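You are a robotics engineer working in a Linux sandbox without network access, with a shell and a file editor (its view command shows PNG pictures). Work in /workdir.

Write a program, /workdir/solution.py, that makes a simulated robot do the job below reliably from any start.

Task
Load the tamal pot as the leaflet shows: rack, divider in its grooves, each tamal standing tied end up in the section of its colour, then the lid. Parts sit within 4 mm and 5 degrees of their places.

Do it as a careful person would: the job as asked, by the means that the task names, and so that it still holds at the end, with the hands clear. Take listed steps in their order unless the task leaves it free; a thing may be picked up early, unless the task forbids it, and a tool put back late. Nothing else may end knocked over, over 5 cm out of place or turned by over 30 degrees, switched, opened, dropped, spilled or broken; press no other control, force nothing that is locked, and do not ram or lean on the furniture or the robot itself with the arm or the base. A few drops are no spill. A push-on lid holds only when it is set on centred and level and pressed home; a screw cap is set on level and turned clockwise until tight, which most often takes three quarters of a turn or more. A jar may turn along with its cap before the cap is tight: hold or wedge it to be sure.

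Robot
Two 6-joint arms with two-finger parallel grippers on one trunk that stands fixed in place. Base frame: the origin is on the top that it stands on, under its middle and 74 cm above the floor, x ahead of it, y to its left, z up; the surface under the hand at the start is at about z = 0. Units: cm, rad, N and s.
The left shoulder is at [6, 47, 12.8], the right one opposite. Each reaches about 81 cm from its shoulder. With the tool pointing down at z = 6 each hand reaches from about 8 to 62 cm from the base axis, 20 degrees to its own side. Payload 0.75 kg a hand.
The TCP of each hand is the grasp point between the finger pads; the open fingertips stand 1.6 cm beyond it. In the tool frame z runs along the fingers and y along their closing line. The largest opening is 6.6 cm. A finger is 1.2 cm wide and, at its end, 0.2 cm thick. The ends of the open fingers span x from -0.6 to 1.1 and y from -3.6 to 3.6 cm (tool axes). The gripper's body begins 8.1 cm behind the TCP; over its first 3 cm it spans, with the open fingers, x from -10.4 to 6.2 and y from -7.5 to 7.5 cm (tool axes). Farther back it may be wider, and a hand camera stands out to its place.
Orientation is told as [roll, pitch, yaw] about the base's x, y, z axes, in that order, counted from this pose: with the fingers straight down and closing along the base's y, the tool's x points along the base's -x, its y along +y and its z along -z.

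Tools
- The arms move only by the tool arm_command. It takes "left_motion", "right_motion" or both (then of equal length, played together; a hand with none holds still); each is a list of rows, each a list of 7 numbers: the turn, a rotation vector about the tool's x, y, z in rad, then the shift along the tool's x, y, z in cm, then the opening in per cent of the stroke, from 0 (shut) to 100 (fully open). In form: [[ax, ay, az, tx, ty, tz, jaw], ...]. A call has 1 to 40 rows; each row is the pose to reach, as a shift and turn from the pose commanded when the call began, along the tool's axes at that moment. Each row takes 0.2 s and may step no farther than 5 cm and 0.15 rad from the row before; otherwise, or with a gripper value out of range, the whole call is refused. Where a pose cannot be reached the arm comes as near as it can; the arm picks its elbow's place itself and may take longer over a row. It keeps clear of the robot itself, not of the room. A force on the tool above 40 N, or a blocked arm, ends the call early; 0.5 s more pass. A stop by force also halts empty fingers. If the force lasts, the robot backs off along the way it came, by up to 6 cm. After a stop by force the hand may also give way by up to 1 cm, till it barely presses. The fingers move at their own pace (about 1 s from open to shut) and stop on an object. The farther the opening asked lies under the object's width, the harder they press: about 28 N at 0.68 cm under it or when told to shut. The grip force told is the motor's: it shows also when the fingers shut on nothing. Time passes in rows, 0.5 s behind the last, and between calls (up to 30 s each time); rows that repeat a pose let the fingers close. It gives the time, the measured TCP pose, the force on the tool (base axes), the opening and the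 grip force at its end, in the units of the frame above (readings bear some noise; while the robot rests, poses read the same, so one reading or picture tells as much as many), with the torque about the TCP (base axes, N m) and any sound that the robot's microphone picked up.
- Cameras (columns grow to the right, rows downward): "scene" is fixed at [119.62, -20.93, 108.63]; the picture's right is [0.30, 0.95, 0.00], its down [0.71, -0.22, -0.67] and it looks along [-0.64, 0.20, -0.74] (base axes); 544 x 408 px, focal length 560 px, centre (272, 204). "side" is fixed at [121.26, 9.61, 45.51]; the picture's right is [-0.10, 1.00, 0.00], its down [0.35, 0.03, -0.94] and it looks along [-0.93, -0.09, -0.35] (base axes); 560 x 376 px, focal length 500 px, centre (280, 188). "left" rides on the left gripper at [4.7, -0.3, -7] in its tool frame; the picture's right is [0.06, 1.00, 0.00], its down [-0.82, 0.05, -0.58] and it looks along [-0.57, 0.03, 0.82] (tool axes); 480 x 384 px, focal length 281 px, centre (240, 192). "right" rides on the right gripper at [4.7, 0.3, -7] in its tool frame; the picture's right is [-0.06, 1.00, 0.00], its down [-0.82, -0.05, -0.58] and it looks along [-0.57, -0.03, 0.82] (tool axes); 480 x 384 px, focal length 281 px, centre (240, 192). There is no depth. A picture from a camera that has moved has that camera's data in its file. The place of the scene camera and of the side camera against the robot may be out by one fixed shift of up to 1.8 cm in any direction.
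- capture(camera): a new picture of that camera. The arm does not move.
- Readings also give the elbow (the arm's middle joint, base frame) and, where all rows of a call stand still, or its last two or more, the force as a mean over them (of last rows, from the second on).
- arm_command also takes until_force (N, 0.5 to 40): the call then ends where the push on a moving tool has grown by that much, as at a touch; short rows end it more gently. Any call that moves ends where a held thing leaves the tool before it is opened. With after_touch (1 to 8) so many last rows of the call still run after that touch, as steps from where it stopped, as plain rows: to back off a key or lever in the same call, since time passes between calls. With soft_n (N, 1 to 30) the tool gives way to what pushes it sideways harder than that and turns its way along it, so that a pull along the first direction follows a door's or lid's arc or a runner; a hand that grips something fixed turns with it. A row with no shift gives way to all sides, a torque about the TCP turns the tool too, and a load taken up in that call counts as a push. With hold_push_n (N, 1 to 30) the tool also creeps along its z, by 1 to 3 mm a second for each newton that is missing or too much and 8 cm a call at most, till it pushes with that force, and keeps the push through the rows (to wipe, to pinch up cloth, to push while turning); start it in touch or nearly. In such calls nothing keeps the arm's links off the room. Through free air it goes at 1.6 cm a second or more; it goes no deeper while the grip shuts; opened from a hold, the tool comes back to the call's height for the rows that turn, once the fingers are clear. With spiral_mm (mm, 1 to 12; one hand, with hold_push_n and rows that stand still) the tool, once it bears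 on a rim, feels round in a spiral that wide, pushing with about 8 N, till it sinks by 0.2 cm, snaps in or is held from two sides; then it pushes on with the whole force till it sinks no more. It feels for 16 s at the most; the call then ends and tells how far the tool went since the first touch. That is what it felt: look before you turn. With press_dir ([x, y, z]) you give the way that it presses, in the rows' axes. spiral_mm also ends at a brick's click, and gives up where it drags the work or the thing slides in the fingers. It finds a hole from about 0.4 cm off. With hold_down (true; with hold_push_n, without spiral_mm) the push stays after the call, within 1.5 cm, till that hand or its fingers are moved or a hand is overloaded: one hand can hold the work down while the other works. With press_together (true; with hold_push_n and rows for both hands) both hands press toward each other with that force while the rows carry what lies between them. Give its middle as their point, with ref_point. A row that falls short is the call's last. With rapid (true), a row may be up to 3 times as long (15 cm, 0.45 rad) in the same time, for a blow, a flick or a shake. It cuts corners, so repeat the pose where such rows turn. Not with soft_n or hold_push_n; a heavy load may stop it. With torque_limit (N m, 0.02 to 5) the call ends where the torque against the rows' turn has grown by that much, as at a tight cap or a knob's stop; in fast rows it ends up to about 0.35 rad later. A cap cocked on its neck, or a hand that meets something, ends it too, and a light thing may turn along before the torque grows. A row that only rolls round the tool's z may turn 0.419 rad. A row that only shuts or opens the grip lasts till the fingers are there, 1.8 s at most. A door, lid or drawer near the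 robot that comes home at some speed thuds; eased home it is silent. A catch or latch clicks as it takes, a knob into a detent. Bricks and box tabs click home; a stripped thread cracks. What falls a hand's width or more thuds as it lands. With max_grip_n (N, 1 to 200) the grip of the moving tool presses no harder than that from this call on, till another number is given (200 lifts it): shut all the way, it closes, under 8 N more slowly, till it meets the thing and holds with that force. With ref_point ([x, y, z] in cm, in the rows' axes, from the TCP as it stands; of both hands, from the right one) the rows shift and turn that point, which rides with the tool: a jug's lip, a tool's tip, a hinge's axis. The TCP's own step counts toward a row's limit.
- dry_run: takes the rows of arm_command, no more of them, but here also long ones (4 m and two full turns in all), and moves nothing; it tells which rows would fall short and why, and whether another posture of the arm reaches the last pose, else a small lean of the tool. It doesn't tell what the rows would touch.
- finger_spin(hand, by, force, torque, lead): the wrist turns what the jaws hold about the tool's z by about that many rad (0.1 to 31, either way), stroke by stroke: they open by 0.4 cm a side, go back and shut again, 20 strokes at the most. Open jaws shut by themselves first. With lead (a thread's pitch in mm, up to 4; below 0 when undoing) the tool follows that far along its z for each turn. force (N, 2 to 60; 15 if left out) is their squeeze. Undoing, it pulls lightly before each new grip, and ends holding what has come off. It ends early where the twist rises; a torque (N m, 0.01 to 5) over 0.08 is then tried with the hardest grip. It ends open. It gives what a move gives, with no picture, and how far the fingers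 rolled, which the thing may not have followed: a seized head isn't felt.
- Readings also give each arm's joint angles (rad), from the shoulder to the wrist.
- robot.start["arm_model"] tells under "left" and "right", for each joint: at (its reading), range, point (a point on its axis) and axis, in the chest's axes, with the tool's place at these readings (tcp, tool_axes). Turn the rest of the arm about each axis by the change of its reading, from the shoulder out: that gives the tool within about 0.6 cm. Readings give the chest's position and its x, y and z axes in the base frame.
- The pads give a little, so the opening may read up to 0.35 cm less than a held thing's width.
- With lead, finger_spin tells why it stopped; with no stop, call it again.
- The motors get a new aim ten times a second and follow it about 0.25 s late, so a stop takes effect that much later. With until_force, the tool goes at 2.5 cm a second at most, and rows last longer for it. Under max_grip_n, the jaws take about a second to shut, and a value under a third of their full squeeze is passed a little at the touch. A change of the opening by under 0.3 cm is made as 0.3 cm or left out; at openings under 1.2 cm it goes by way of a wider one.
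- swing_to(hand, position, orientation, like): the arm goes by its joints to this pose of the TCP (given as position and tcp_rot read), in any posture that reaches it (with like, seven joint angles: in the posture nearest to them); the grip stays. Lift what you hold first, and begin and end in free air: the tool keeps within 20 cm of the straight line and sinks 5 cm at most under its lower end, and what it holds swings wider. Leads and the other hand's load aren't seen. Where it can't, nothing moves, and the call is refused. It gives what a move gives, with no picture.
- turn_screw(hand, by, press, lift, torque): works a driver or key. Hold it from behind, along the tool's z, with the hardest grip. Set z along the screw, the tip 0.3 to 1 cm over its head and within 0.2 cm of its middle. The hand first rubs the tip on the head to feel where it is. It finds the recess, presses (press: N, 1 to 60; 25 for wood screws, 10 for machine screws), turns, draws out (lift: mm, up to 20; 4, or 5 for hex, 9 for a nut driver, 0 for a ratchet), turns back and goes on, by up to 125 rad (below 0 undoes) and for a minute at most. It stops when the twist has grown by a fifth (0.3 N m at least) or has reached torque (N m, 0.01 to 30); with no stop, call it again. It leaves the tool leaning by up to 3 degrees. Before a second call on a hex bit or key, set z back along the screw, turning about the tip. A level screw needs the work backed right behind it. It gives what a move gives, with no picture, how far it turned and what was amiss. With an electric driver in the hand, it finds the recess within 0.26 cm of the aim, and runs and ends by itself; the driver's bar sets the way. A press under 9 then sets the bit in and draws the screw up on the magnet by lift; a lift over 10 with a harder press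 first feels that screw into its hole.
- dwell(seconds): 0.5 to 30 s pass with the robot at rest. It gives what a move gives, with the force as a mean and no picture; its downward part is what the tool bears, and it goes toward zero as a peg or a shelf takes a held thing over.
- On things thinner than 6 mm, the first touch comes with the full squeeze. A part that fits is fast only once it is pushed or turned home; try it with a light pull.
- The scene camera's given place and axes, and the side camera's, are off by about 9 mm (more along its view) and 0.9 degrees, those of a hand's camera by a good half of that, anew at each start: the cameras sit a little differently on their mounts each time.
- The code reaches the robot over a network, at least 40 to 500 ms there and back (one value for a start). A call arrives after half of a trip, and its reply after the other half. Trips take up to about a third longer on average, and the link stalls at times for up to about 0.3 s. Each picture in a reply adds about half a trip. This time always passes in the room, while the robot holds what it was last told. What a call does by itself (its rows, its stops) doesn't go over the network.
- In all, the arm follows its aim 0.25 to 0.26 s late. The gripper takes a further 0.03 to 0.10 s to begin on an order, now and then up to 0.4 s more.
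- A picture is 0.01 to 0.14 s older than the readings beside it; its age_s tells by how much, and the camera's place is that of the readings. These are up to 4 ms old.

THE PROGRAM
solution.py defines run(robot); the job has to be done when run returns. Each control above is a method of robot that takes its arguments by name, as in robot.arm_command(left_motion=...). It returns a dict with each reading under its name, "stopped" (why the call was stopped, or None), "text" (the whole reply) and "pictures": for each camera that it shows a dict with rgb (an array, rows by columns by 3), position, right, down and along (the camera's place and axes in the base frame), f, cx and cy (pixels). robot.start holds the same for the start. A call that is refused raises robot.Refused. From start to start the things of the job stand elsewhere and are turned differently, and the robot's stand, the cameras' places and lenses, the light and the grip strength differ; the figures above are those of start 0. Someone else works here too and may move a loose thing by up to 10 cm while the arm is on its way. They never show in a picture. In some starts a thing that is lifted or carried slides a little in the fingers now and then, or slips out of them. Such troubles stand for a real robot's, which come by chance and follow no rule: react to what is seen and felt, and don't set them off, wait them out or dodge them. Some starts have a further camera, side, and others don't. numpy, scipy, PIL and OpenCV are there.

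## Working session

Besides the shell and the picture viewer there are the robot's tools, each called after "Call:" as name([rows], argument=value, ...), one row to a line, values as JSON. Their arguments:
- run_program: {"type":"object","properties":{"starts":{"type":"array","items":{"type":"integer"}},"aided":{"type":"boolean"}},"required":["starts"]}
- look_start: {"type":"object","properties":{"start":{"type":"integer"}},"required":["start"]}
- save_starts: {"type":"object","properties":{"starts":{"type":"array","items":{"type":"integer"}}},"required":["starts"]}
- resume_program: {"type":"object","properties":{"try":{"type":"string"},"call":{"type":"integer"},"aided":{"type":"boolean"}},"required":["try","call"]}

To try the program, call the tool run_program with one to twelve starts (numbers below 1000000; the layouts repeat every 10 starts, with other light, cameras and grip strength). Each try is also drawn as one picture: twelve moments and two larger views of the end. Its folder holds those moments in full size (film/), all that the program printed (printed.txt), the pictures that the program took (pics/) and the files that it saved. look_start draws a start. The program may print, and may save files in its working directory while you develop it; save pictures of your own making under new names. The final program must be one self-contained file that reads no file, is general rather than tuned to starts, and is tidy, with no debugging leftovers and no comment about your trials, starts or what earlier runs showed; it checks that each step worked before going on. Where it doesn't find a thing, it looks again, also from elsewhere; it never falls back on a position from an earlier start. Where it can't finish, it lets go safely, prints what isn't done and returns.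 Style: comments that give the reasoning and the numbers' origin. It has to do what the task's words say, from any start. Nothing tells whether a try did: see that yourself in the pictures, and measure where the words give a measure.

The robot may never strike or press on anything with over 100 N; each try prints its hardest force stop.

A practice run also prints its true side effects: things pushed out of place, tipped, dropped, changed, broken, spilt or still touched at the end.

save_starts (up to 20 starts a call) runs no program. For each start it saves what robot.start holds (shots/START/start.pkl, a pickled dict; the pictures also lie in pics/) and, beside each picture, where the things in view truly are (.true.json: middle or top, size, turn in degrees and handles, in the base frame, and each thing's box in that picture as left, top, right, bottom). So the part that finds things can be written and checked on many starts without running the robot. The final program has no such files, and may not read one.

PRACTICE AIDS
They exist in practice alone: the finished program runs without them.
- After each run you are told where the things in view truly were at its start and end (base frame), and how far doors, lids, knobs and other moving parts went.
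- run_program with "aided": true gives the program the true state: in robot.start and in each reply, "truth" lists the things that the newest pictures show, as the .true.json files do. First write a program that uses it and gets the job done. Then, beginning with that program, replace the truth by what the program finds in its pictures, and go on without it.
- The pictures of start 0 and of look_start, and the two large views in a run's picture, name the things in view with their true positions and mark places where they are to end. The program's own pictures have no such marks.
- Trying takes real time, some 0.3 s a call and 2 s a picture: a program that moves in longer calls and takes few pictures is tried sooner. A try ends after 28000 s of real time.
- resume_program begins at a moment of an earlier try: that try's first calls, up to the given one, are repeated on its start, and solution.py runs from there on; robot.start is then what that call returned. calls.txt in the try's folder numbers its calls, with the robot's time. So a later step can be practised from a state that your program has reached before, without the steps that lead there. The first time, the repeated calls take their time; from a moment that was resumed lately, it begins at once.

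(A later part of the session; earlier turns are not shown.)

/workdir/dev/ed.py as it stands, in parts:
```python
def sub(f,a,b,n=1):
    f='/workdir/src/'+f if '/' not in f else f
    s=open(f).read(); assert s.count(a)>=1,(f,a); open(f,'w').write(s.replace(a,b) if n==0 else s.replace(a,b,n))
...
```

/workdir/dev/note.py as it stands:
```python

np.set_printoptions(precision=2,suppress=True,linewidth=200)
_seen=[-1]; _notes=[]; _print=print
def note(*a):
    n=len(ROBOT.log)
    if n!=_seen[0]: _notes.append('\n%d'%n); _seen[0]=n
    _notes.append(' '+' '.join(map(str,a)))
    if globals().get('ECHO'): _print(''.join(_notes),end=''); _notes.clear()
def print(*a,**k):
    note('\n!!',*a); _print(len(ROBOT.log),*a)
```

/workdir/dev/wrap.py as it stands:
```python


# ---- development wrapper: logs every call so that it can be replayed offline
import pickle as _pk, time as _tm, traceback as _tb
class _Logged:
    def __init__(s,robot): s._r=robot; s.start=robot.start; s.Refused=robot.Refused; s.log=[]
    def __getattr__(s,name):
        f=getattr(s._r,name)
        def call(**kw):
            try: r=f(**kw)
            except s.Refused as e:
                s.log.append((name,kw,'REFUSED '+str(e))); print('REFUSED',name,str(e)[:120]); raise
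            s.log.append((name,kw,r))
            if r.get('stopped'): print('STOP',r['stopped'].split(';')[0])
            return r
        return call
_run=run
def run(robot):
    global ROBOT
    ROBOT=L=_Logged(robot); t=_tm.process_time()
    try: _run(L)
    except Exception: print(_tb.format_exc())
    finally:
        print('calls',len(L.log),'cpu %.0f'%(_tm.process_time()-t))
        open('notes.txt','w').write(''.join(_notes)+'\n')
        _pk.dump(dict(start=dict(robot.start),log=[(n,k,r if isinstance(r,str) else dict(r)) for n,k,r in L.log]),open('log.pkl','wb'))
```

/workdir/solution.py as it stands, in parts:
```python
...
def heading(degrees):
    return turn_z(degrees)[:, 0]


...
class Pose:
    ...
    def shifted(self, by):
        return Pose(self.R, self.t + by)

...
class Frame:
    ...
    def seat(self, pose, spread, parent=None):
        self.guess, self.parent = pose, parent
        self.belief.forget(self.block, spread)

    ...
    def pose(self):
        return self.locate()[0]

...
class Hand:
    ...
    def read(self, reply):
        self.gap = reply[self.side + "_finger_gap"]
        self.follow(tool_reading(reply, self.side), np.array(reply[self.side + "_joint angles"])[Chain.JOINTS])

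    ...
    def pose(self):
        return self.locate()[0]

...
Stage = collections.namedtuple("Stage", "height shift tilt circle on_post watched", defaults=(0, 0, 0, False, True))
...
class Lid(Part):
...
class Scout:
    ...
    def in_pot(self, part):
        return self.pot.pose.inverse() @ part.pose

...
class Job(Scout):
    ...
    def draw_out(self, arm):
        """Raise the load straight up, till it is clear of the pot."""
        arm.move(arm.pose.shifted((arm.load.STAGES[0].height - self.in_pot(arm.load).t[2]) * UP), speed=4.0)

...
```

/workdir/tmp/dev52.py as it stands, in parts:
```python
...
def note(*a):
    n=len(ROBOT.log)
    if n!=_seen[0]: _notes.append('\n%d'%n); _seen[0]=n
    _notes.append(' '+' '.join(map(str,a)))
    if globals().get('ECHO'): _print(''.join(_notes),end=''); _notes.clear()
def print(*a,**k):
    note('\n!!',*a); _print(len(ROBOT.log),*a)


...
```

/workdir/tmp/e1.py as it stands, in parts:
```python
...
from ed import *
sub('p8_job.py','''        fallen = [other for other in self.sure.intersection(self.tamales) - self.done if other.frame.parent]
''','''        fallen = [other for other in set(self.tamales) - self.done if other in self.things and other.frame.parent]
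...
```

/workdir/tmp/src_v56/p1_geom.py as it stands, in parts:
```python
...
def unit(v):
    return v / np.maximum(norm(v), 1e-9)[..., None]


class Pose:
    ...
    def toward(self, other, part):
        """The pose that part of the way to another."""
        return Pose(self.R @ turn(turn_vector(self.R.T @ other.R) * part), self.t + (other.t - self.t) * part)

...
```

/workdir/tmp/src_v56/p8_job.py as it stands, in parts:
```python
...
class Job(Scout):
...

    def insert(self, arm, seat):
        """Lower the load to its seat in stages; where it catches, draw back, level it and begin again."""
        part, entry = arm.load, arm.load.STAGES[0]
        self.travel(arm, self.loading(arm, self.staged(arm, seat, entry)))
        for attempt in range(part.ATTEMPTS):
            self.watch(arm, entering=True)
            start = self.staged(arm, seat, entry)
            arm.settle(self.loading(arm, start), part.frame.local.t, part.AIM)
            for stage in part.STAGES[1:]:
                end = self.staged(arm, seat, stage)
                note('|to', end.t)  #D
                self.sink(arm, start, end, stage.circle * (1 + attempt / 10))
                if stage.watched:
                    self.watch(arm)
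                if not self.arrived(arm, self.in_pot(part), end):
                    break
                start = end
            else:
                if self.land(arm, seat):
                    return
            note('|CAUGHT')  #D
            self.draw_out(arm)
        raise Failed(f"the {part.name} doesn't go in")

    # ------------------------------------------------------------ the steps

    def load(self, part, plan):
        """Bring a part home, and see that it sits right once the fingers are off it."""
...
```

```bash
cd /workdir && grep -n "plain" -A14 runs/062_start152/notes.txt | grep -E "TRY|\|at|\|land" | sed -E 's/\|see[^|]*//g; s/\|gap[^|]*//g; s/\|load[^|]*//g' | cut -c1-200 | head -90; echo ======; grep -n "plain" -A14 runs/062_start56/notes.txt | grep -E "TRY|\|at|\|land" | sed -E 's/\|see[^|]*//g; s/\|gap[^|]*//g; s/\|load[^|]*//g' | cut -c1-200 | head -90
```

```text
83:== TRY plain 0 0
84-156 |at [-0.21 -0.18 14.95] tilt [ 0.28 -0.04] yaw 135.4 [-0.4, 0.4, -1.3]
86-160 |at [-0.04  0.04 12.5 ] tilt [0.05 0.17] yaw 135.3 [0.5, 0.3, -2.3]
87-161 |land [0.01 0.04 0.32]
88-162 |land [0.07 0.06 0.21]
89-163 |land [ 0.11 -0.1   0.19]
90-164 |land [ 0.13 -0.03  0.14]
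91-166 |at [ 0.06 -0.08 10.74] tilt [-0.24  0.19] yaw 135.7 [-0.2, -0.1, -1.6]
93:== TRY plain 0.3 0
94-170 |at [-0.    0.13 15.13] tilt [ 0.46 -0.03] yaw 135.3 [1.0, 0.9, -0.9]
96-174 |at [ 0.12 -0.15 12.44] tilt [0.2 0.2] yaw 135.5 [0.3, 0.8, -1.1]
97-176 |land [-0.2   0.1   0.48]
98-177 |land [-0.1   0.12  0.43]
99-178 |land [-0.15  0.11  0.41]
100-179 |land [-0.13  0.1   0.4 ]
101-180 |land [-0.12  0.1   0.38]
102-182 |at [ 0.96  0.05 11.06] tilt [-6.4  -0.66] yaw 138.6 [1.8, 1.8, 2.4] |CAUGHT
104:== TRY plain 0.3 180
105-186 |at [-0.49  0.15 14.83] tilt [ 0.19 -0.23] yaw 135.4 [0.2, 0.3, -2.3]
107-190 |at [-0.35 -0.1  12.38] tilt [0.16 0.14] yaw 135.5 [-0.1, -0.2, -1.6]
108-191 |land [-0.09 -0.13  0.59]
109-192 |land [-0.   -0.2   0.53]
110-193 |land [ 0.04 -0.19  0.47]
111-194 |land [ 0.03 -0.16  0.45]
112-195 |land [ 0.07 -0.16  0.42]
113-197 |at [-0.55 -0.35 11.08] tilt [2.8  1.02] yaw 135.7 [-0.1, -0.7, -1.3] |CAUGHT
115:== TRY plain 0.3 90
116-201 |at [-0.12  0.26 14.82] tilt [0.32 0.24] yaw 135.8 [0.1, -0.6, -1.1]
118-205 |at [-0.12  0.22 12.42] tilt [0.23 0.38] yaw 135.3 [0.1, -0.3, -2.1]
119-206 |land [ 0.02 -0.23  0.46]
120-207 |land [ 0.02 -0.24  0.48]
121-208 |land [ 0.04 -0.24  0.45]
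122-209 |land [ 0.03 -0.24  0.41]
123-210 |land [ 0.03 -0.25  0.41]
124-212 |at [-0.57  0.09 11.1 ] tilt [ 4.68 -0.57] yaw 133.7 [-0.8, -0.8, -0.6] |CAUGHT
126:== TRY plain 0.3 270
127-216 |at [-0.04 -0.42 15.04] tilt [-0.01  0.38] yaw 135.8 [0.0, -0.4, -1.8]
129-220 |at [-0.18 -0.41 12.34] tilt [0.23 0.58] yaw 135.2 [-0.6, 1.3, -1.2]
130-222 |land [-0.33 -0.24  0.66]
131-223 |land [-0.27 -0.19  0.57]
132-224 |land [-0.27 -0.11  0.58]
133-225 |land [-0.31 -0.13  0.59]
134-226 |land [-0.24 -0.12  0.54]
135-228 |at [-0.3  -0.58 11.22] tilt [0.38 1.42] yaw 135.1 [-0.8, -0.6, -1.5] |CAUGHT
137:== TRY plain 0.3 45
138-232 |at [-0.03 -0.09 15.  ] tilt [0.7  0.35] yaw 135.6 [-1.3, -1.1, -1.4]
140-238 |at [ 0.13  0.08 12.22] tilt [0.1 0.9] yaw 135.4 [-0.1, -0.9, -1.0]
141-240 |land [-0.31 -0.1   0.67]
142-241 |land [-0.27 -0.1   0.66]
143-242 |land [-0.28 -0.17  0.65]
144-243 |land [-0.28 -0.12  0.63]
145-244 |land [-0.22 -0.17  0.58]
146-246 |at [-0.17  0.09 11.16] tilt [ 1.38 -0.4 ] yaw 135.7 [-0.6, 0.7, 0.7] |CAUGHT
148:== TRY plain 0.3 225
149-250 |at [-0.31 -0.18 15.04] tilt [ 0.2  -0.86] yaw 135.4 [-0.7, -0.4, -1.3]
151-254 |at [-0.39 -0.16 12.26] tilt [-0.03 -0.2 ] yaw 135.2 [0.0, -0.1, -1.0]
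152-255 |land [-0.18  0.06  0.53]
153-256 |land [-0.14  0.04  0.49]
154-257 |land [-0.14  0.04  0.48]
155-258 |land [-0.09  0.05  0.48]
156-259 |land [-0.07  0.03  0.45]
157-261 |at [-0.69 -0.17 11.1 ] tilt [3.07 0.01] yaw 135.3 [-0.9, -1.5, -1.0] |CAUGHT
160-265 |at [-0.    0.07 14.79] tilt [-0.09 -0.05] yaw 135.2 [-0.9, -0.7, -1.3] |to [ 0.   0.  12.1]
161-268 |at [-0.21 -0.05 12.37] tilt [0.11 0.22] yaw 135.1 [0.1, 0.9, -0.9] |to [ 0.  0. 11.]
162-271 |at [-0.28 -0.08 11.31] tilt [0.54 0.34] yaw 135.2 [0.4, 0.3, -1.5]
163-273 |land [-0.06 -0.07  0.14]
164-275 |at [-0.14 -0.11 10.76] tilt [0.2  0.26] yaw 135.4 [-0.3, -0.2, -1.8]
======
100:== TRY plain 0 0
101-180 |at [-0.11  0.25 14.86] tilt [ 0.08 -0.08] yaw 134.2 [-0.6, -3.0, -3.9]
103-185 |at [-0.11  0.06 12.47] tilt [ 0.04 -0.26] yaw 134.5 [0.2, 1.2, -0.7]
104-186 |land [-0.08 -0.11  0.34]
105-187 |land [0.1  0.06 0.1 ]
106-189 |at [-0.04  0.07 10.68] tilt [ 0.16 -0.23] yaw 134.4 [-0.3, -0.7, -2.8]
108:== TRY plain 0.3 0
109-193 |at [ 0.15 -0.11 14.79] tilt [0.03 0.19] yaw 134.6 [0.0, 2.2, -0.5]
111-197 |at [ 0.37  0.01 12.4 ] tilt [ 0.01 -0.07] yaw 134.3 [-0.9, -0.8, -2.6]
112-198 |land [-0.16 -0.04  0.27]
113-199 |land [-0.16 -0.01  0.25]
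114-200 |land [-0.16 -0.07  0.26]
115-201 |land [-0.03 -0.08  0.18]
116-202 |land [-0.06 -0.06  0.09]
117-204 |at [ 0.08 -0.04 10.66] tilt [ 0.5  -0.04] yaw 134.5 [1.3, 1.2, -1.8]
119:== TRY plain 0.3 180
120-208 |at [-0.33 -0.05 14.98] tilt [ 0.64 -0.24] yaw 134.2 [-2.0, -2.3, -3.4]
122-212 |at [-0.42 -0.17 12.36] tilt [0.13 0.28] yaw 134.4 [0.4, -1.0, -2.3]
123-213 |land [-0.4  -0.3   0.64]
124-214 |land [-0.27 -0.34  0.5 ]
125-215 |land [-0.18 -0.3   0.44]
126-216 |land [-0.13 -0.3   0.41]
127-217 |land [-0.13 -0.3   0.4 ]
128-219 |at [-1.05 -0.32 11.03] tilt [5.1  0.75] yaw 135.7 [-0.2, -1.2, -0.3] |CAUGHT
130:== TRY plain 0.3 90
131-223 |at [-0.15  0.2  14.87] tilt [0.35 0.16] yaw 134.7 [-0.6, -0.5, -1.8] |to [ 0.   0.3 12.2]
132-226 |at [ 0.04  0.37 12.18] tilt [-0.03  0.01] yaw 134.6 [-0.6, -3.0, -2.4]
133-227 |land [-0.2  -0.16  0.55]
134-228 |land [-0.15 -0.19  0.5 ]
135-229 |land [-0.13 -0.22  0.43]
136-230 |land [-0.14 -0.23  0.43]
137-231 |land [-0.07 -0.27  0.41]
138-233 |at [-0.33  0.11 10.9 ] tilt [ 2.38 -0.2 ] yaw 134.6 [0.2, -0.2, -2.1]
139-234 |land [-0.11 -0.32  0.34]
140-235 |land [-0.06 -0.33  0.29]
141-236 |land [ 0.02 -0.31  0.28]
142-237 |land [ 0.03 -0.31  0.28]
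143-238 |land [-0.   -0.33  0.29]
144-240 |at [-0.28  0.06 10.9 ] tilt [ 2.46 -0.26] yaw 134.1 [0.2, 1.1, -0.4]
146:== TRY plain 0.3 270
147-244 |at [-0.03 -0.16 15.11] tilt [ 0.41 -0.87] yaw 134.0 [-1.3, -3.9, -3.0]
149-249 |at [-0.33 -0.29 12.3 ] tilt [ 0.25 -0.59] yaw 134.4 [0.4, 0.9, -1.2]
150-251 |land [-0.02  0.07  0.09]
151-253 |at [-0.06 -0.28 10.64] tilt [ 0.03 -0.61] yaw 134.6 [0.3, 1.3, -1.3]
153:== TRY plain 0.3 45
154-257 |at [-0.01  0.3  14.72] tilt [-0.13 -0.87] yaw 134.1 [0.4, 1.7, -1.1]
156-261 |at [ 0.15  0.16 12.37] tilt [-0.02  0.02] yaw 134.4 [-0.4, 1.3, -1.1]
157-262 |land [-0.12 -0.17  0.32]
158-263 |land [ 0.03 -0.21  0.23]
159-264 |land [-0.01 -0.19  0.06]
160-266 |at [ 0.1  -0.01 10.6 ] tilt [0.61 0.26] yaw 134.6 [0.0, 1.8, -0.9]
162:== TRY plain 0.3 225
163-270 |at [-0.29 -0.03 15.06] tilt [ 1.19 -0.13] yaw 134.3 [-0.8, -1.8, -3.1]
165-274 |at [-0.68 -0.37 12.46] tilt [0.76 0.15] yaw 134.5 [2.0, 2.2, -0.2]
166-276 |land [-0.35 -0.09  0.51]
167-277 |land [-0.13 -0.03  0.43]
168-278 |land [-0.17 -0.02  0.36]
169-279 |land [-0.12 -0.01  0.31]
170-280 |land [-0.12  0.01  0.31]
171-282 |at [-1.01 -0.31 11.08] tilt [6.08 0.31] yaw 135.0 [0.5, 0.0, -1.5] |CAUGHT
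174-286 |at [ 0.   -0.16 14.84] tilt [0.29 0.82] yaw 135.4 [-1.9, -2.7, -3.4]
176-294 |at [-0.17 -0.   11.77] tilt [-0.06  0.1 ] yaw 134.3 [1.2, 2.5, -1.1] |to [ 0.  0. 11.]
177-297 |at [-0.24 -0.06 10.82] tilt [0.08 0.22] yaw 134.4 [0.8, 3.9, -0.2]
178-300 |land [-0.12 -0.05  0.09]
179-302 |at [-0.18 -0.02 10.57] tilt [0.11 0.06] yaw 134.4 [1.3, 1.6, -0.3]
```

```bash
cd /workdir && ls runs/061_start152; sed -E 's/\|see[^|]*//g; s/\|gap[^|]*//g; s/\|load[^|]*//g' runs/061_start152/notes.txt | cut -c1-200 | tail -60; grep -n "class Stage" -B1 -A10 src/*.py; grep -n "STAGES\|PLAY" src/p3_shapes.py
```

```text
calls.txt
film
film.png
log.pkl
notes.txt
pics
printed.txt
solution.py
275 |land [0.19 0.31 0.22]
276 |land [0.08 0.23 0.21]
277 |land [0.09 0.18 0.22]
281 |home [-5.14  2.57  3.11] tilt [-0.27 -0.81] yaw -60.0
282 |glance pot 0.68 |glance lid 0.75 |glance leaflet 0.64 
== pink tamal risk 4.0 left yaw -135 lean 25 seat 60 [19.16 24.09  1.2 ]
284 
286 
290 
292 
294 
298 |at [-5.06 -2.63 14.52] tilt [0.02 0.34] yaw 60.8 [-0.6, 0.5, -0.9]
299 |to [-5.27 -2.29  4.3 ]
302 |land [0.17 0.22 0.2 ]
303 |land [ 0.1  -0.02  0.21]
307 |home [-5.22 -2.41  3.22] tilt [0.46 0.45] yaw 59.7
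308 |glance pot 0.67 |glance lid 0.75 |glance leaflet 0.64 
== pink tamal risk 4.0 left yaw -135 lean 20 seat 60 [ 9.82 23.44  1.18]
310 
312 
315 
317 
319 
322 |at [-2.12 -3.75 14.58] tilt [-0.49  1.1 ] yaw 61.6 [-1.6, 4.3, -3.3]
324 |to [-1.95 -3.38  4.3 ]
326 |land [-0.06 -0.08  0.25]
330 |home [-2.13 -3.54  3.24] tilt [ 0.02 -0.11] yaw 59.1
331 |glance pot 0.66 |glance lid 0.75 |glance leaflet 0.64 
== pink tamal risk 5.1 left yaw -135 lean 15 seat -120 [ 9.09 14.25  1.21]
333 
335 
338 
340 
342 
345 |at [ 0.6  -6.07 14.72] tilt [ 2.01 -0.54] yaw -119.7 [-0.9, 3.5, -2.4]
346 |to [ 0.65 -5.71  4.3 ]
349 |land [0.35 0.14 0.21]
350 |land [0.34 0.12 0.18]
351 |land [0.29 0.09 0.16]
352 |land [0.26 0.06 0.17]
353 |land [0.26 0.06 0.17]
357 |home [ 0.95 -5.8   3.17] tilt [ 0.04 -0.17] yaw -119.4
358 |glance pot 0.67 |glance lid 0.75 |glance leaflet 0.64
360 
363 
364 |glance pot 0.69 |glance lid 0.75 |glance leaflet 0.64 
== lid risk 2.3 right yaw 45 lean 50 seat 135 [ 62.99 -17.13   1.2 ]
366 
368 
370 
371 
373 
376 |at [-0.02 -0.1  14.6 ] tilt [-0.37  0.16] yaw 135.2 [-1.1, -1.2, -1.1] |to [ 0.   0.  12.2]
379 |at [-0.12 -0.24 12.4 ] tilt [0.02 0.56] yaw 135.2 [0.1, 0.0, -1.5]
382 |land [ 0.12  0.07 -0.01]
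384 |at [ 0.07  0.01 10.56] tilt [-0.17  0.04] yaw 135.2 [-0.9, -0.3, -1.0]
388 |home [ 0.    0.02 10.44] tilt [0.45 0.06] yaw 135.2
390 
!! The pot is loaded and closed. 
!! calls 390 cpu 145
144:    STAGES = ()                 # the first is clear of all in the way, the last just above its seat
148:    AIM, PLAY = 0.18, 0.22      # how near to its line it is brought before it sinks, and before the fingers open
212:    STAGES, REST, PLAY = (Stage(12.8), Stage(6.5), Stage(1.4)), Pot.FLOOR, 0.13
236:    STAGES = (Stage(13.8, -0.04, on_post=True), Stage(12.35, -0.04, circle=0.1, on_post=True),
269:    STAGES, REST = (Stage(14.8), Stage(12.2)), 10.53
295:    STAGES, ATTEMPTS, REST, HANG = (Stage(14.6), Stage(4.3, watched=False)), 3, Divider.REST, 0.8
```

```bash
cd /workdir && cat > dev/lidtest2.py <<'EOF'

# ---- experiment: the lid alone, aimed a little off centre on purpose
_init0=Job.__init__
def _init(self,robot):
    _init0(self,robot); self.batches=[[self.lid]]
Job.__init__=_init
_insert=Job.insert
_VAR={'now':(Lid.STAGES,0.22),'tight':((Stage(14.8),Stage(11.9)),0.1)}
def _ins(self,arm,seat):
    res={n:[] for n in _VAR}
    for r,a in ((0.15,0),(0.15,180),(0.15,90),(0.15,270),(0.15,45),(0.15,225),(0.15,135),(0.15,315)):
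        for name,(stages,play) in _VAR.items():
            Lid.STAGES=stages; Lid.PLAY=play; Lid.ATTEMPTS=1
            note('\n== TRY',name,r,a)
            try:
                _insert(self,arm,seat.shifted(r*heading(a))); p=self.in_pot(arm.load); ok=int(p.tilt<1.8); self.draw_out(arm)
            except Failed as e: ok=0; note('|fail',e)
            res[name].append(ok)
            if not arm.holding: break
    print(res,'lean %.0f'%(180-arm.pose.tilt))
    Lid.ATTEMPTS=10; Job.insert=_insert
    _insert(self,arm,seat)
Job.insert=_ins
EOF
./mk.sh dev/lidtest2.py && python3 -c "import ast;ast.parse(open('solution.py').read())"; cat mk.sh
```

```text
#!/bin/sh
# mk.sh [file...]: sources + given files + logging wrapper
cd /workdir; cat src/p[1-9]*.py "$@" dev/note.py dev/wrap.py > solution.py
```

Call:
run_program(starts=[152,56,90,148], aided=true)

```text
start 152: the program ran to its end; ended at 496 s after 311 calls; force stops 0; side effects: none; picture: runs/063_start152/film.png
truly, at the start (base frame, cm): steaming rack middle [42.8, -18.0, 7.5], turned 135.0 degrees; pot divider middle [50.2, 3.2, 5.8], turned -165.0 degrees; green tamal middle [13.4, 19.1, 6.4], turned 135.0 degrees; green tamal middle [22.6, 19.8, 6.4], turned 135.0 degrees; green tamal middle [4.2, 18.4, 6.4], turned 135.0 degrees; red tamal middle [14.1, 28.3, 6.4], turned 135.0 degrees; red tamal middle [12.7, 9.9, 6.4], turned 135.0 degrees; red tamal middle [17.7, 14.8, 6.4], turned 135.0 degrees; pink tamal middle [18.4, 24.0, 6.4], turned 135.0 degrees; pink tamal middle [9.2, 23.3, 6.4], turned 135.0 degrees; pink tamal middle [8.5, 14.1, 6.4], turned 135.0 degrees; domed lid middle [62.8, -16.8, 5.0], turned 135.0 degrees; leaflet middle [21.1, -28.3, 14.2], turned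 120.0 degrees; tamal pot middle [28.0, -1.1, 7.0], turned 135.0 degrees; tamal work board middle [36.4, -0.4, 1.5], turned 135.0 degrees
truly, at the end (base frame, cm): steaming rack middle [42.8, -18.0, 7.5], turned 135.0 degrees; pot divider middle [50.2, 3.2, 5.8], turned -165.0 degrees; green tamal middle [13.5, 19.1, 6.4], turned 135.0 degrees; green tamal middle [22.7, 19.8, 6.4], turned 135.0 degrees; green tamal middle [4.3, 18.4, 6.4], turned 135.0 degrees; red tamal middle [14.2, 28.3, 6.4], turned 135.0 degrees; red tamal middle [12.8, 9.9, 6.4], turned 135.0 degrees; red tamal middle [17.7, 14.9, 6.4], turned 135.0 degrees; pink tamal middle [18.4, 24.1, 6.4], turned 135.0 degrees; pink tamal middle [9.2, 23.4, 6.4], turned 135.0 degrees; pink tamal middle [8.5, 14.2, 6.4], turned 135.0 degrees; domed lid middle [28.0, -1.1, 15.6], turned 134.0 degrees; leaflet middle [21.1, -28.3, 14.2], turned 120.0 degrees; tamal pot middle [28.0, -1.0, 7.0], turned 134.0 degrees; tamal work board middle [36.4, -0.3, 1.5], turned 135.0 degrees
293 {'now': [1, 0, 1, 1, 0, 0, 0, 1], 'tight': [1, 0, 0, 1, 1, 0, 0, 1]} lean 21
311 The pot is loaded and closed.
311 calls 311 cpu 135

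start 56: the program ran to its end; ended at 565 s after 337 calls; force stops 0; side effects: none; picture: runs/063_start56/film.png
truly, at the start (base frame, cm): steaming rack middle [42.8, -18.0, 7.5], turned 135.0 degrees; pot divider middle [50.2, 3.2, 5.8], turned -165.0 degrees; green tamal middle [13.4, 19.1, 6.4], turned 135.0 degrees; green tamal middle [22.6, 19.8, 6.4], turned 135.0 degrees; green tamal middle [4.2, 18.4, 6.4], turned 135.0 degrees; red tamal middle [14.1, 28.3, 6.4], turned 135.0 degrees; red tamal middle [12.7, 9.9, 6.4], turned 135.0 degrees; red tamal middle [17.7, 14.8, 6.4], turned 135.0 degrees; pink tamal middle [18.4, 24.0, 6.4], turned 135.0 degrees; pink tamal middle [9.2, 23.3, 6.4], turned 135.0 degrees; pink tamal middle [8.5, 14.1, 6.4], turned 135.0 degrees; domed lid middle [62.8, -16.8, 5.0], turned 135.0 degrees; tamal pot middle [27.9, -1.1, 7.0], turned 135.0 degrees; tamal work board middle [36.4, -0.4, 1.5], turned 135.0 degrees; leaflet middle [15.1, -27.8, 13.3], turned 146.0 degrees
truly, at the end (base frame, cm): steaming rack middle [42.8, -18.0, 7.5], turned 135.0 degrees; pot divider middle [50.2, 3.2, 5.8], turned -165.0 degrees; green tamal middle [13.5, 19.1, 6.4], turned 135.0 degrees; green tamal middle [22.6, 19.8, 6.4], turned 135.0 degrees; green tamal middle [4.3, 18.4, 6.4], turned 135.0 degrees; red tamal middle [14.2, 28.3, 6.4], turned 135.0 degrees; red tamal middle [12.7, 9.9, 6.4], turned 135.0 degrees; red tamal middle [17.7, 14.9, 6.4], turned 135.0 degrees; pink tamal middle [18.4, 24.1, 6.4], turned 135.0 degrees; pink tamal middle [9.2, 23.4, 6.4], turned 135.0 degrees; pink tamal middle [8.5, 14.2, 6.4], turned 135.0 degrees; domed lid middle [28.1, -1.1, 15.6], turned 139.0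 degrees; leaflet middle [15.1, -27.8, 13.3], turned 146.0 degrees; tamal pot middle [28.0, -1.0, 7.0], turned 135.0 degrees; tamal work board middle [36.4, -0.3, 1.5], turned 135.0 degrees
317 {'now': [1, 0, 0, 0, 1, 0, 0, 1], 'tight': [1, 0, 0, 1, 1, 1, 0, 1]} lean 29
337 The pot is loaded and closed.
337 calls 337 cpu 159

start 90: the program ran to its end; ended at 492 s after 293 calls; force stops 0; side effects: none; picture: runs/063_start90/film.png
truly, at the start (base frame, cm): steaming rack middle [42.8, -18.0, 7.5], turned 135.0 degrees; pot divider middle [50.2, 3.2, 5.8], turned -165.0 degrees; green tamal middle [13.4, 19.1, 6.4], turned 135.0 degrees; green tamal middle [22.6, 19.8, 6.4], turned 135.0 degrees; green tamal middle [4.2, 18.4, 6.4], turned 135.0 degrees; red tamal middle [14.1, 28.3, 6.4], turned 135.0 degrees; red tamal middle [12.7, 9.9, 6.4], turned 135.0 degrees; red tamal middle [17.7, 14.8, 6.4], turned 135.0 degrees; pink tamal middle [18.4, 24.0, 6.4], turned 135.0 degrees; pink tamal middle [9.2, 23.3, 6.4], turned 135.0 degrees; pink tamal middle [8.5, 14.1, 6.4], turned 135.0 degrees; domed lid middle [62.8, -16.8, 5.0], turned 135.0 degrees; tamal pot middle [27.9, -1.1, 7.0], turned 135.0 degrees; tamal work board middle [36.4, -0.4, 1.5], turned 135.0 degrees; leaflet middle [19.0, -25.7, 13.3], turned 140.0 degrees
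truly, at the end (base frame, cm): steaming rack middle [42.8, -18.0, 7.5], turned 135.0 degrees; pot divider middle [50.2, 3.2, 5.8], turned -165.0 degrees; green tamal middle [13.5, 19.1, 6.4], turned 135.0 degrees; green tamal middle [22.6, 19.8, 6.4], turned 135.0 degrees; green tamal middle [4.3, 18.4, 6.4], turned 135.0 degrees; red tamal middle [14.2, 28.3, 6.4], turned 135.0 degrees; red tamal middle [12.7, 9.9, 6.4], turned 135.0 degrees; red tamal middle [17.7, 14.8, 6.4], turned 135.0 degrees; pink tamal middle [18.4, 24.0, 6.4], turned 135.0 degrees; pink tamal middle [9.2, 23.3, 6.4], turned 135.0 degrees; pink tamal middle [8.5, 14.1, 6.4], turned 135.0 degrees; domed lid middle [28.1, -1.1, 15.6], turned 134.0 degrees; leaflet middle [19.0, -25.7, 13.3], turned 140.0 degrees; tamal pot middle [28.0, -1.1, 7.0], turned 134.0 degrees; tamal work board middle [36.4, -0.4, 1.5], turned 135.0 degrees
276 {'now': [1, 1, 1, 1, 0, 0, 0, 1], 'tight': [1, 1, 0, 1, 1, 1, 0, 1]} lean 34
293 The pot is loaded and closed.
293 calls 293 cpu 139

start 148: the program ran to its end; ended at 478 s after 289 calls; force stops 0; side effects: none; picture: runs/063_start148/film.png
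truly, at the start (base frame, cm): steaming rack middle [42.8, -18.0, 7.5], turned 135.0 degrees; pot divider middle [50.2, 3.2, 5.8], turned -165.0 degrees; green tamal middle [13.4, 19.1, 6.4], turned 135.0 degrees; green tamal middle [22.6, 19.8, 6.4], turned 135.0 degrees; green tamal middle [4.2, 18.4, 6.4], turned 135.0 degrees; red tamal middle [14.1, 28.3, 6.4], turned 135.0 degrees; red tamal middle [12.7, 9.9, 6.4], turned 135.0 degrees; red tamal middle [17.7, 14.8, 6.4], turned 135.0 degrees; pink tamal middle [18.4, 24.0, 6.4], turned 135.0 degrees; pink tamal middle [9.2, 23.3, 6.4], turned 135.0 degrees; pink tamal middle [8.5, 14.1, 6.4], turned 135.0 degrees; domed lid middle [62.8, -16.8, 5.0], turned 135.0 degrees; tamal pot middle [27.9, -1.1, 7.0], turned 135.0 degrees; tamal work board middle [36.4, -0.4, 1.5], turned 135.0 degrees; leaflet middle [14.6, -24.8, 13.3], turned 147.0 degrees
truly, at the end (base frame, cm): steaming rack middle [42.8, -18.0, 7.5], turned 135.0 degrees; pot divider middle [50.2, 3.2, 5.8], turned -165.0 degrees; green tamal middle [13.5, 19.1, 6.4], turned 135.0 degrees; green tamal middle [22.6, 19.8, 6.4], turned 135.0 degrees; green tamal middle [4.3, 18.4, 6.4], turned 135.0 degrees; red tamal middle [14.2, 28.3, 6.4], turned 135.0 degrees; red tamal middle [12.7, 9.9, 6.4], turned 135.0 degrees; red tamal middle [17.7, 14.9, 6.4], turned 135.0 degrees; pink tamal middle [18.4, 24.0, 6.4], turned 135.0 degrees; pink tamal middle [9.2, 23.3, 6.4], turned 135.0 degrees; pink tamal middle [8.5, 14.2, 6.4], turned 135.0 degrees; domed lid middle [28.0, -1.0, 15.6], turned 136.0 degrees; leaflet middle [14.6, -24.8, 13.3], turned 147.0 degrees; tamal pot middle [28.0, -1.0, 7.0], turned 135.0 degrees; tamal work board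 middle [36.4, -0.4, 1.5], turned 135.0 degrees
269 {'now': [1, 0, 1, 1, 1, 0, 0, 1], 'tight': [1, 0, 0, 1, 0, 1, 0, 1]} lean 22
289 The pot is loaded and closed.
289 calls 289 cpu 147
```

```bash
cd /workdir && cat dev/ed.py && python3 - <<'EOF'
import sys; sys.path.insert(0,'dev')
from ed import sub
sub('p3_shapes.py', """    AIM, PLAY = 0.18, 0.22      # how near to its line it is brought before it sinks, and before the fingers open
""", """    AIM, PLAY = 0.18, 0.22      # how near to its line it is brought before it sinks, and before the fingers open
    DODGE = 0.0                 # how far that line is moved away from the side on which it has caught
""")
sub('p3_shapes.py', """    STAGES, REST = (Stage(14.8), Stage(12.2)), 10.53
""", """    # Its skirt has some 2 mm of play in the pot's mouth; a dodge is half of that.
    STAGES, REST, DODGE = (Stage(14.8), Stage(12.2)), 10.53, 0.1
""")
sub('p8_job.py', """    def insert(self, arm, seat):
        \"\"\"Lower the load to its seat in stages; where it catches, draw back, level it and begin again.\"\"\"
        part, entry = arm.load, arm.load.STAGES[0]
""", """    def insert(self, arm, home):
        \"\"\"Lower the load to its seat in stages; where it catches, draw back, level it and begin again.\"\"\"
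        part, entry, seat = arm.load, arm.load.STAGES[0], home
""")
sub('p8_job.py', """            note('|CAUGHT')  #D
            self.draw_out(arm)
""", """            note('|CAUGHT')  #D
            # Tipped by the rim, its foot swings out to the side that has caught. Older dodges count for half.
            outward = unit((self.in_pot(part).t - home.t) * [1, 1, 0])
            seat = home.toward(seat, 0.5).shifted(-part.DODGE * outward)
            self.draw_out(arm)
""")
EOF
grep -n "def unit" -A4 src/p1_geom.py; grep -n "def toward" -A5 src/p1_geom.py; grep -n "def shifted" -A3 src/p1_geom.py; diff -r src tmp/src_v56
```

```text
def sub(f,a,b,n=1):
    f='/workdir/src/'+f if '/' not in f else f
    s=open(f).read(); assert s.count(a)>=1,(f,a); open(f,'w').write(s.replace(a,b) if n==0 else s.replace(a,b,n))
def between(f,a,b,new):
    f='/workdir/src/'+f if '/' not in f else f
    s=open(f).read(); i=s.index(a); j=s.index(b,i) if b else len(s); open(f,'w').write(s[:i]+new+s[j:])
55:def unit(v):
56-    return v / np.maximum(norm(v), 1e-9)[..., None]
57-
58-
59-class Pose:
81:    def toward(self, other, part):
82-        """The pose that part of the way to another."""
83-        return Pose(self.R @ turn(turn_vector(self.R.T @ other.R) * part), self.t + (other.t - self.t) * part)
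84-
85-    @property
86-    def yaw(self):
74:    def shifted(self, by):
75-        return Pose(self.R, self.t + by)
76-
77-    def swung(self, by, point):
diff -r src/p3_shapes.py tmp/src_v56/p3_shapes.py
149d148
<     DODGE = 0.0                 # how far that line is moved away from the side on which it has caught
270,271c269
<     # Its skirt has some 2 mm of play in the pot's mouth; a dodge is half of that.
<     STAGES, REST, DODGE = (Stage(14.8), Stage(12.2)), 10.53, 0.1
---
>     STAGES, REST = (Stage(14.8), Stage(12.2)), 10.53
diff -r src/p8_job.py tmp/src_v56/p8_job.py
196c196
<     def insert(self, arm, home):
---
>     def insert(self, arm, seat):
198c198
<         part, entry, seat = arm.load, arm.load.STAGES[0], home
---
>         part, entry = arm.load, arm.load.STAGES[0]
217,219d216
<             # Tipped by the rim, its foot swings out to the side that has caught. Older dodges count for half.
<             outward = unit((self.in_pot(part).t - home.t) * [1, 1, 0])
<             seat = home.toward(seat, 0.5).shifted(-part.DODGE * outward)
```

```bash
cd /workdir && cat > dev/lidtest3.py <<'EOF'

# ---- experiment: the lid alone, aimed a little off centre on purpose; counts the catches
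_init0=Job.__init__
def _init(self,robot):
    _init0(self,robot); self.batches=[[self.lid]]
Job.__init__=_init
_insert=Job.insert; _draw=Job.draw_out; _N=[0]
def _dr(self,arm):
    _N[0]+=1; _draw(self,arm)
Job.draw_out=_dr
def _ins(self,arm,seat):
    res=[]
    for r,a in ((0.15,135),(0.15,180),(0.2,135),(0.2,90),(0.2,225),(0.35,315),(0,0)):
        Lid.ATTEMPTS=6; _N[0]=0
        note('\n== TRY',r,a)
        try:
            _insert(self,arm,seat.shifted(r*heading(a))); p=self.in_pot(arm.load); res.append((_N[0],round(float(p.tilt),1))); self.draw_out(arm)
        except Failed as e: res.append((_N[0],'fail')); note('|fail',e)
        if not arm.holding: break
    print(res,'lean %.0f'%(180-arm.pose.tilt))
    Lid.ATTEMPTS=10; Job.insert=_insert
    _insert(self,arm,seat)
Job.insert=_ins
EOF
./mk.sh dev/lidtest3.py && python3 -c "import ast;ast.parse(open('solution.py').read())"
```

```text
(no output)
```

Call:
run_program(starts=[152,56,90,148], aided=true)

```text
start 152: the program ran to its end; ended at 351 s after 220 calls; force stops 0; side effects: none; picture: runs/064_start152/film.png
truly, at the start (base frame, cm): steaming rack middle [42.8, -18.0, 7.5], turned 135.0 degrees; pot divider middle [50.2, 3.2, 5.8], turned -165.0 degrees; green tamal middle [13.4, 19.1, 6.4], turned 135.0 degrees; green tamal middle [22.6, 19.8, 6.4], turned 135.0 degrees; green tamal middle [4.2, 18.4, 6.4], turned 135.0 degrees; red tamal middle [14.1, 28.3, 6.4], turned 135.0 degrees; red tamal middle [12.7, 9.9, 6.4], turned 135.0 degrees; red tamal middle [17.7, 14.8, 6.4], turned 135.0 degrees; pink tamal middle [18.4, 24.0, 6.4], turned 135.0 degrees; pink tamal middle [9.2, 23.3, 6.4], turned 135.0 degrees; pink tamal middle [8.5, 14.1, 6.4], turned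 135.0 degrees; domed lid middle [62.8, -16.8, 5.0], turned 135.0 degrees; leaflet middle [21.1, -28.3, 14.2], turned 120.0 degrees; tamal pot middle [28.0, -1.1, 7.0], turned 135.0 degrees; tamal work board middle [36.4, -0.4, 1.5], turned 135.0 degrees
truly, at the end (base frame, cm): steaming rack middle [42.8, -18.0, 7.5], turned 135.0 degrees; pot divider middle [50.2, 3.2, 5.8], turned -165.0 degrees; green tamal middle [13.4, 19.1, 6.4], turned 135.0 degrees; green tamal middle [22.6, 19.8, 6.4], turned 135.0 degrees; green tamal middle [4.3, 18.4, 6.4], turned 135.0 degrees; red tamal middle [14.2, 28.3, 6.4], turned 135.0 degrees; red tamal middle [12.7, 9.9, 6.4], turned 135.0 degrees; red tamal middle [17.7, 14.9, 6.4], turned 135.0 degrees; pink tamal middle [18.4, 24.1, 6.4], turned 135.0 degrees; pink tamal middle [9.2, 23.4, 6.4], turned 135.0 degrees; pink tamal middle [8.5, 14.2, 6.4], turned 135.0 degrees; domed lid middle [28.0, -1.2, 15.6], turned 148.0 degrees; leaflet middle [21.1, -28.3, 14.2], turned 120.0 degrees; tamal pot middle [28.0, -1.1, 7.0], turned 136.0 degrees; tamal work board middle [36.4, -0.3, 1.5], turned 135.0 degrees
203 [(2, 0.6), (1, 0.2), (0, 0.5), (0, 0.5), (1, 0.3), (1, 0.3), (0, 0.4)] lean 43
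220 The pot is loaded and closed.
220 calls 220 cpu 93

start 56: the program ran to its end; ended at 457 s after 274 calls; force stops 0; side effects: none; picture: runs/064_start56/film.png
truly, at the start (base frame, cm): steaming rack middle [42.8, -18.0, 7.5], turned 135.0 degrees; pot divider middle [50.2, 3.2, 5.8], turned -165.0 degrees; green tamal middle [13.4, 19.1, 6.4], turned 135.0 degrees; green tamal middle [22.6, 19.8, 6.4], turned 135.0 degrees; green tamal middle [4.2, 18.4, 6.4], turned 135.0 degrees; red tamal middle [14.1, 28.3, 6.4], turned 135.0 degrees; red tamal middle [12.7, 9.9, 6.4], turned 135.0 degrees; red tamal middle [17.7, 14.8, 6.4], turned 135.0 degrees; pink tamal middle [18.4, 24.0, 6.4], turned 135.0 degrees; pink tamal middle [9.2, 23.3, 6.4], turned 135.0 degrees; pink tamal middle [8.5, 14.1, 6.4], turned 135.0 degrees; domed lid middle [62.8, -16.8, 5.0], turned 135.0 degrees; tamal pot middle [27.9, -1.1, 7.0], turned 135.0 degrees; tamal work board middle [36.4, -0.4, 1.5], turned 135.0 degrees; leaflet middle [15.1, -27.8, 13.3], turned 146.0 degrees
truly, at the end (base frame, cm): steaming rack middle [42.8, -18.0, 7.5], turned 135.0 degrees; pot divider middle [50.2, 3.2, 5.8], turned -165.0 degrees; green tamal middle [13.5, 19.1, 6.4], turned 135.0 degrees; green tamal middle [22.6, 19.8, 6.4], turned 135.0 degrees; green tamal middle [4.3, 18.4, 6.4], turned 135.0 degrees; red tamal middle [14.2, 28.3, 6.4], turned 135.0 degrees; red tamal middle [12.7, 9.9, 6.4], turned 135.0 degrees; red tamal middle [17.7, 14.9, 6.4], turned 135.0 degrees; pink tamal middle [18.4, 24.0, 6.4], turned 135.0 degrees; pink tamal middle [9.2, 23.3, 6.4], turned 135.0 degrees; pink tamal middle [8.5, 14.1, 6.4], turned 135.0 degrees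; domed lid middle [28.1, -0.9, 15.6], turned 138.0 degrees; leaflet middle [15.1, -27.8, 13.3], turned 146.0 degrees; tamal pot middle [27.9, -0.9, 7.0], turned 135.0 degrees; tamal work board middle [36.4, -0.4, 1.5], turned 135.0 degrees
257 [(0, 0.2), (1, 0.2), (6, 'fail'), (0, 0.4), (1, 0.2), (0, 0.6), (0, 0.4)] lean 23
274 The pot is loaded and closed.
274 calls 274 cpu 119

start 90: the program ran to its end; ended at 815 s after 495 calls; force stops 0; side effects: none; picture: runs/064_start90/film.png
truly, at the start (base frame, cm): steaming rack middle [42.8, -18.0, 7.5], turned 135.0 degrees; pot divider middle [50.2, 3.2, 5.8], turned -165.0 degrees; green tamal middle [13.4, 19.1, 6.4], turned 135.0 degrees; green tamal middle [22.6, 19.8, 6.4], turned 135.0 degrees; green tamal middle [4.2, 18.4, 6.4], turned 135.0 degrees; red tamal middle [14.1, 28.3, 6.4], turned 135.0 degrees; red tamal middle [12.7, 9.9, 6.4], turned 135.0 degrees; red tamal middle [17.7, 14.8, 6.4], turned 135.0 degrees; pink tamal middle [18.4, 24.0, 6.4], turned 135.0 degrees; pink tamal middle [9.2, 23.3, 6.4], turned 135.0 degrees; pink tamal middle [8.5, 14.1, 6.4], turned 135.0 degrees; domed lid middle [62.8, -16.8, 5.0], turned 135.0 degrees; tamal pot middle [27.9, -1.1, 7.0], turned 135.0 degrees; tamal work board middle [36.4, -0.4, 1.5], turned 135.0 degrees; leaflet middle [19.0, -25.7, 13.3], turned 140.0 degrees
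truly, at the end (base frame, cm): steaming rack middle [46.4, -20.8, 7.5], turned 135.0 degrees; pot divider middle [50.2, 3.2, 5.8], turned -165.0 degrees; green tamal middle [13.5, 19.1, 6.4], turned 135.0 degrees; green tamal middle [22.7, 19.8, 6.4], turned 135.0 degrees; green tamal middle [4.3, 18.4, 6.4], turned 135.0 degrees; red tamal middle [14.2, 28.3, 6.4], turned 135.0 degrees; red tamal middle [12.8, 9.9, 6.4], turned 135.0 degrees; red tamal middle [17.7, 14.9, 6.4], turned 135.0 degrees; pink tamal middle [18.4, 24.0, 6.4], turned 135.0 degrees; pink tamal middle [9.2, 23.3, 6.4], turned 135.0 degrees; pink tamal middle [8.5, 14.1, 6.4], turned 135.0 degrees; domed lid middle [28.1, -1.2, 15.6], turned 126.0 degrees; leaflet middle [19.0, -25.7, 13.3], turned 140.0 degrees; tamal pot middle [28.0, -1.1, 7.0], turned 135.0 degrees; tamal work board middle [36.5, -0.4, 1.5], turned 135.0 degrees
435 [(0, 0.2), (6, 'fail'), (6, 'fail'), (6, 'fail'), (3, 0.5), (0, 1.0), (0, 0.7)] lean 11
478 Beginning anew: the right arm can't reach [29.1 -0.6 22.6].
481 STOP stopped in row 17 (right hand): the force on the tool changed by as much as was asked
495 The pot is loaded and closed.
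495 calls 495 cpu 185

start 148: the program ran to its end; ended at 371 s after 228 calls; force stops 0; side effects: none; picture: runs/064_start148/film.png
truly, at the start (base frame, cm): steaming rack middle [42.8, -18.0, 7.5], turned 135.0 degrees; pot divider middle [50.2, 3.2, 5.8], turned -165.0 degrees; green tamal middle [13.4, 19.1, 6.4], turned 135.0 degrees; green tamal middle [22.6, 19.8, 6.4], turned 135.0 degrees; green tamal middle [4.2, 18.4, 6.4], turned 135.0 degrees; red tamal middle [14.1, 28.3, 6.4], turned 135.0 degrees; red tamal middle [12.7, 9.9, 6.4], turned 135.0 degrees; red tamal middle [17.7, 14.8, 6.4], turned 135.0 degrees; pink tamal middle [18.4, 24.0, 6.4], turned 135.0 degrees; pink tamal middle [9.2, 23.3, 6.4], turned 135.0 degrees; pink tamal middle [8.5, 14.1, 6.4], turned 135.0 degrees; domed lid middle [62.8, -16.8, 5.0], turned 135.0 degrees; tamal pot middle [27.9, -1.1, 7.0], turned 135.0 degrees; tamal work board middle [36.4, -0.4, 1.5], turned 135.0 degrees; leaflet middle [14.6, -24.8, 13.3], turned 147.0 degrees
truly, at the end (base frame, cm): steaming rack middle [42.8, -18.0, 7.5], turned 135.0 degrees; pot divider middle [50.2, 3.2, 5.8], turned -165.0 degrees; green tamal middle [13.4, 19.1, 6.4], turned 135.0 degrees; green tamal middle [22.6, 19.8, 6.4], turned 135.0 degrees; green tamal middle [4.3, 18.4, 6.4], turned 135.0 degrees; red tamal middle [14.2, 28.3, 6.4], turned 135.0 degrees; red tamal middle [12.7, 9.9, 6.4], turned 135.0 degrees; red tamal middle [17.7, 14.8, 6.4], turned 135.0 degrees; pink tamal middle [18.4, 24.0, 6.4], turned 135.0 degrees; pink tamal middle [9.2, 23.3, 6.4], turned 135.0 degrees; pink tamal middle [8.5, 14.1, 6.4], turned 135.0 degrees; domed lid middle [28.1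, -1.1, 15.6], turned 137.0 degrees; leaflet middle [14.6, -24.8, 13.3], turned 147.0 degrees; tamal pot middle [28.0, -1.1, 7.0], turned 135.0 degrees; tamal work board middle [36.4, -0.4, 1.5], turned 135.0 degrees
211 [(1, 0.4), (2, 0.2), (2, 0.3), (1, 0.3), (0, 0.2), (0, 0.3), (0, 0.1)] lean 26
228 The pot is loaded and closed.
228 calls 228 cpu 107
```

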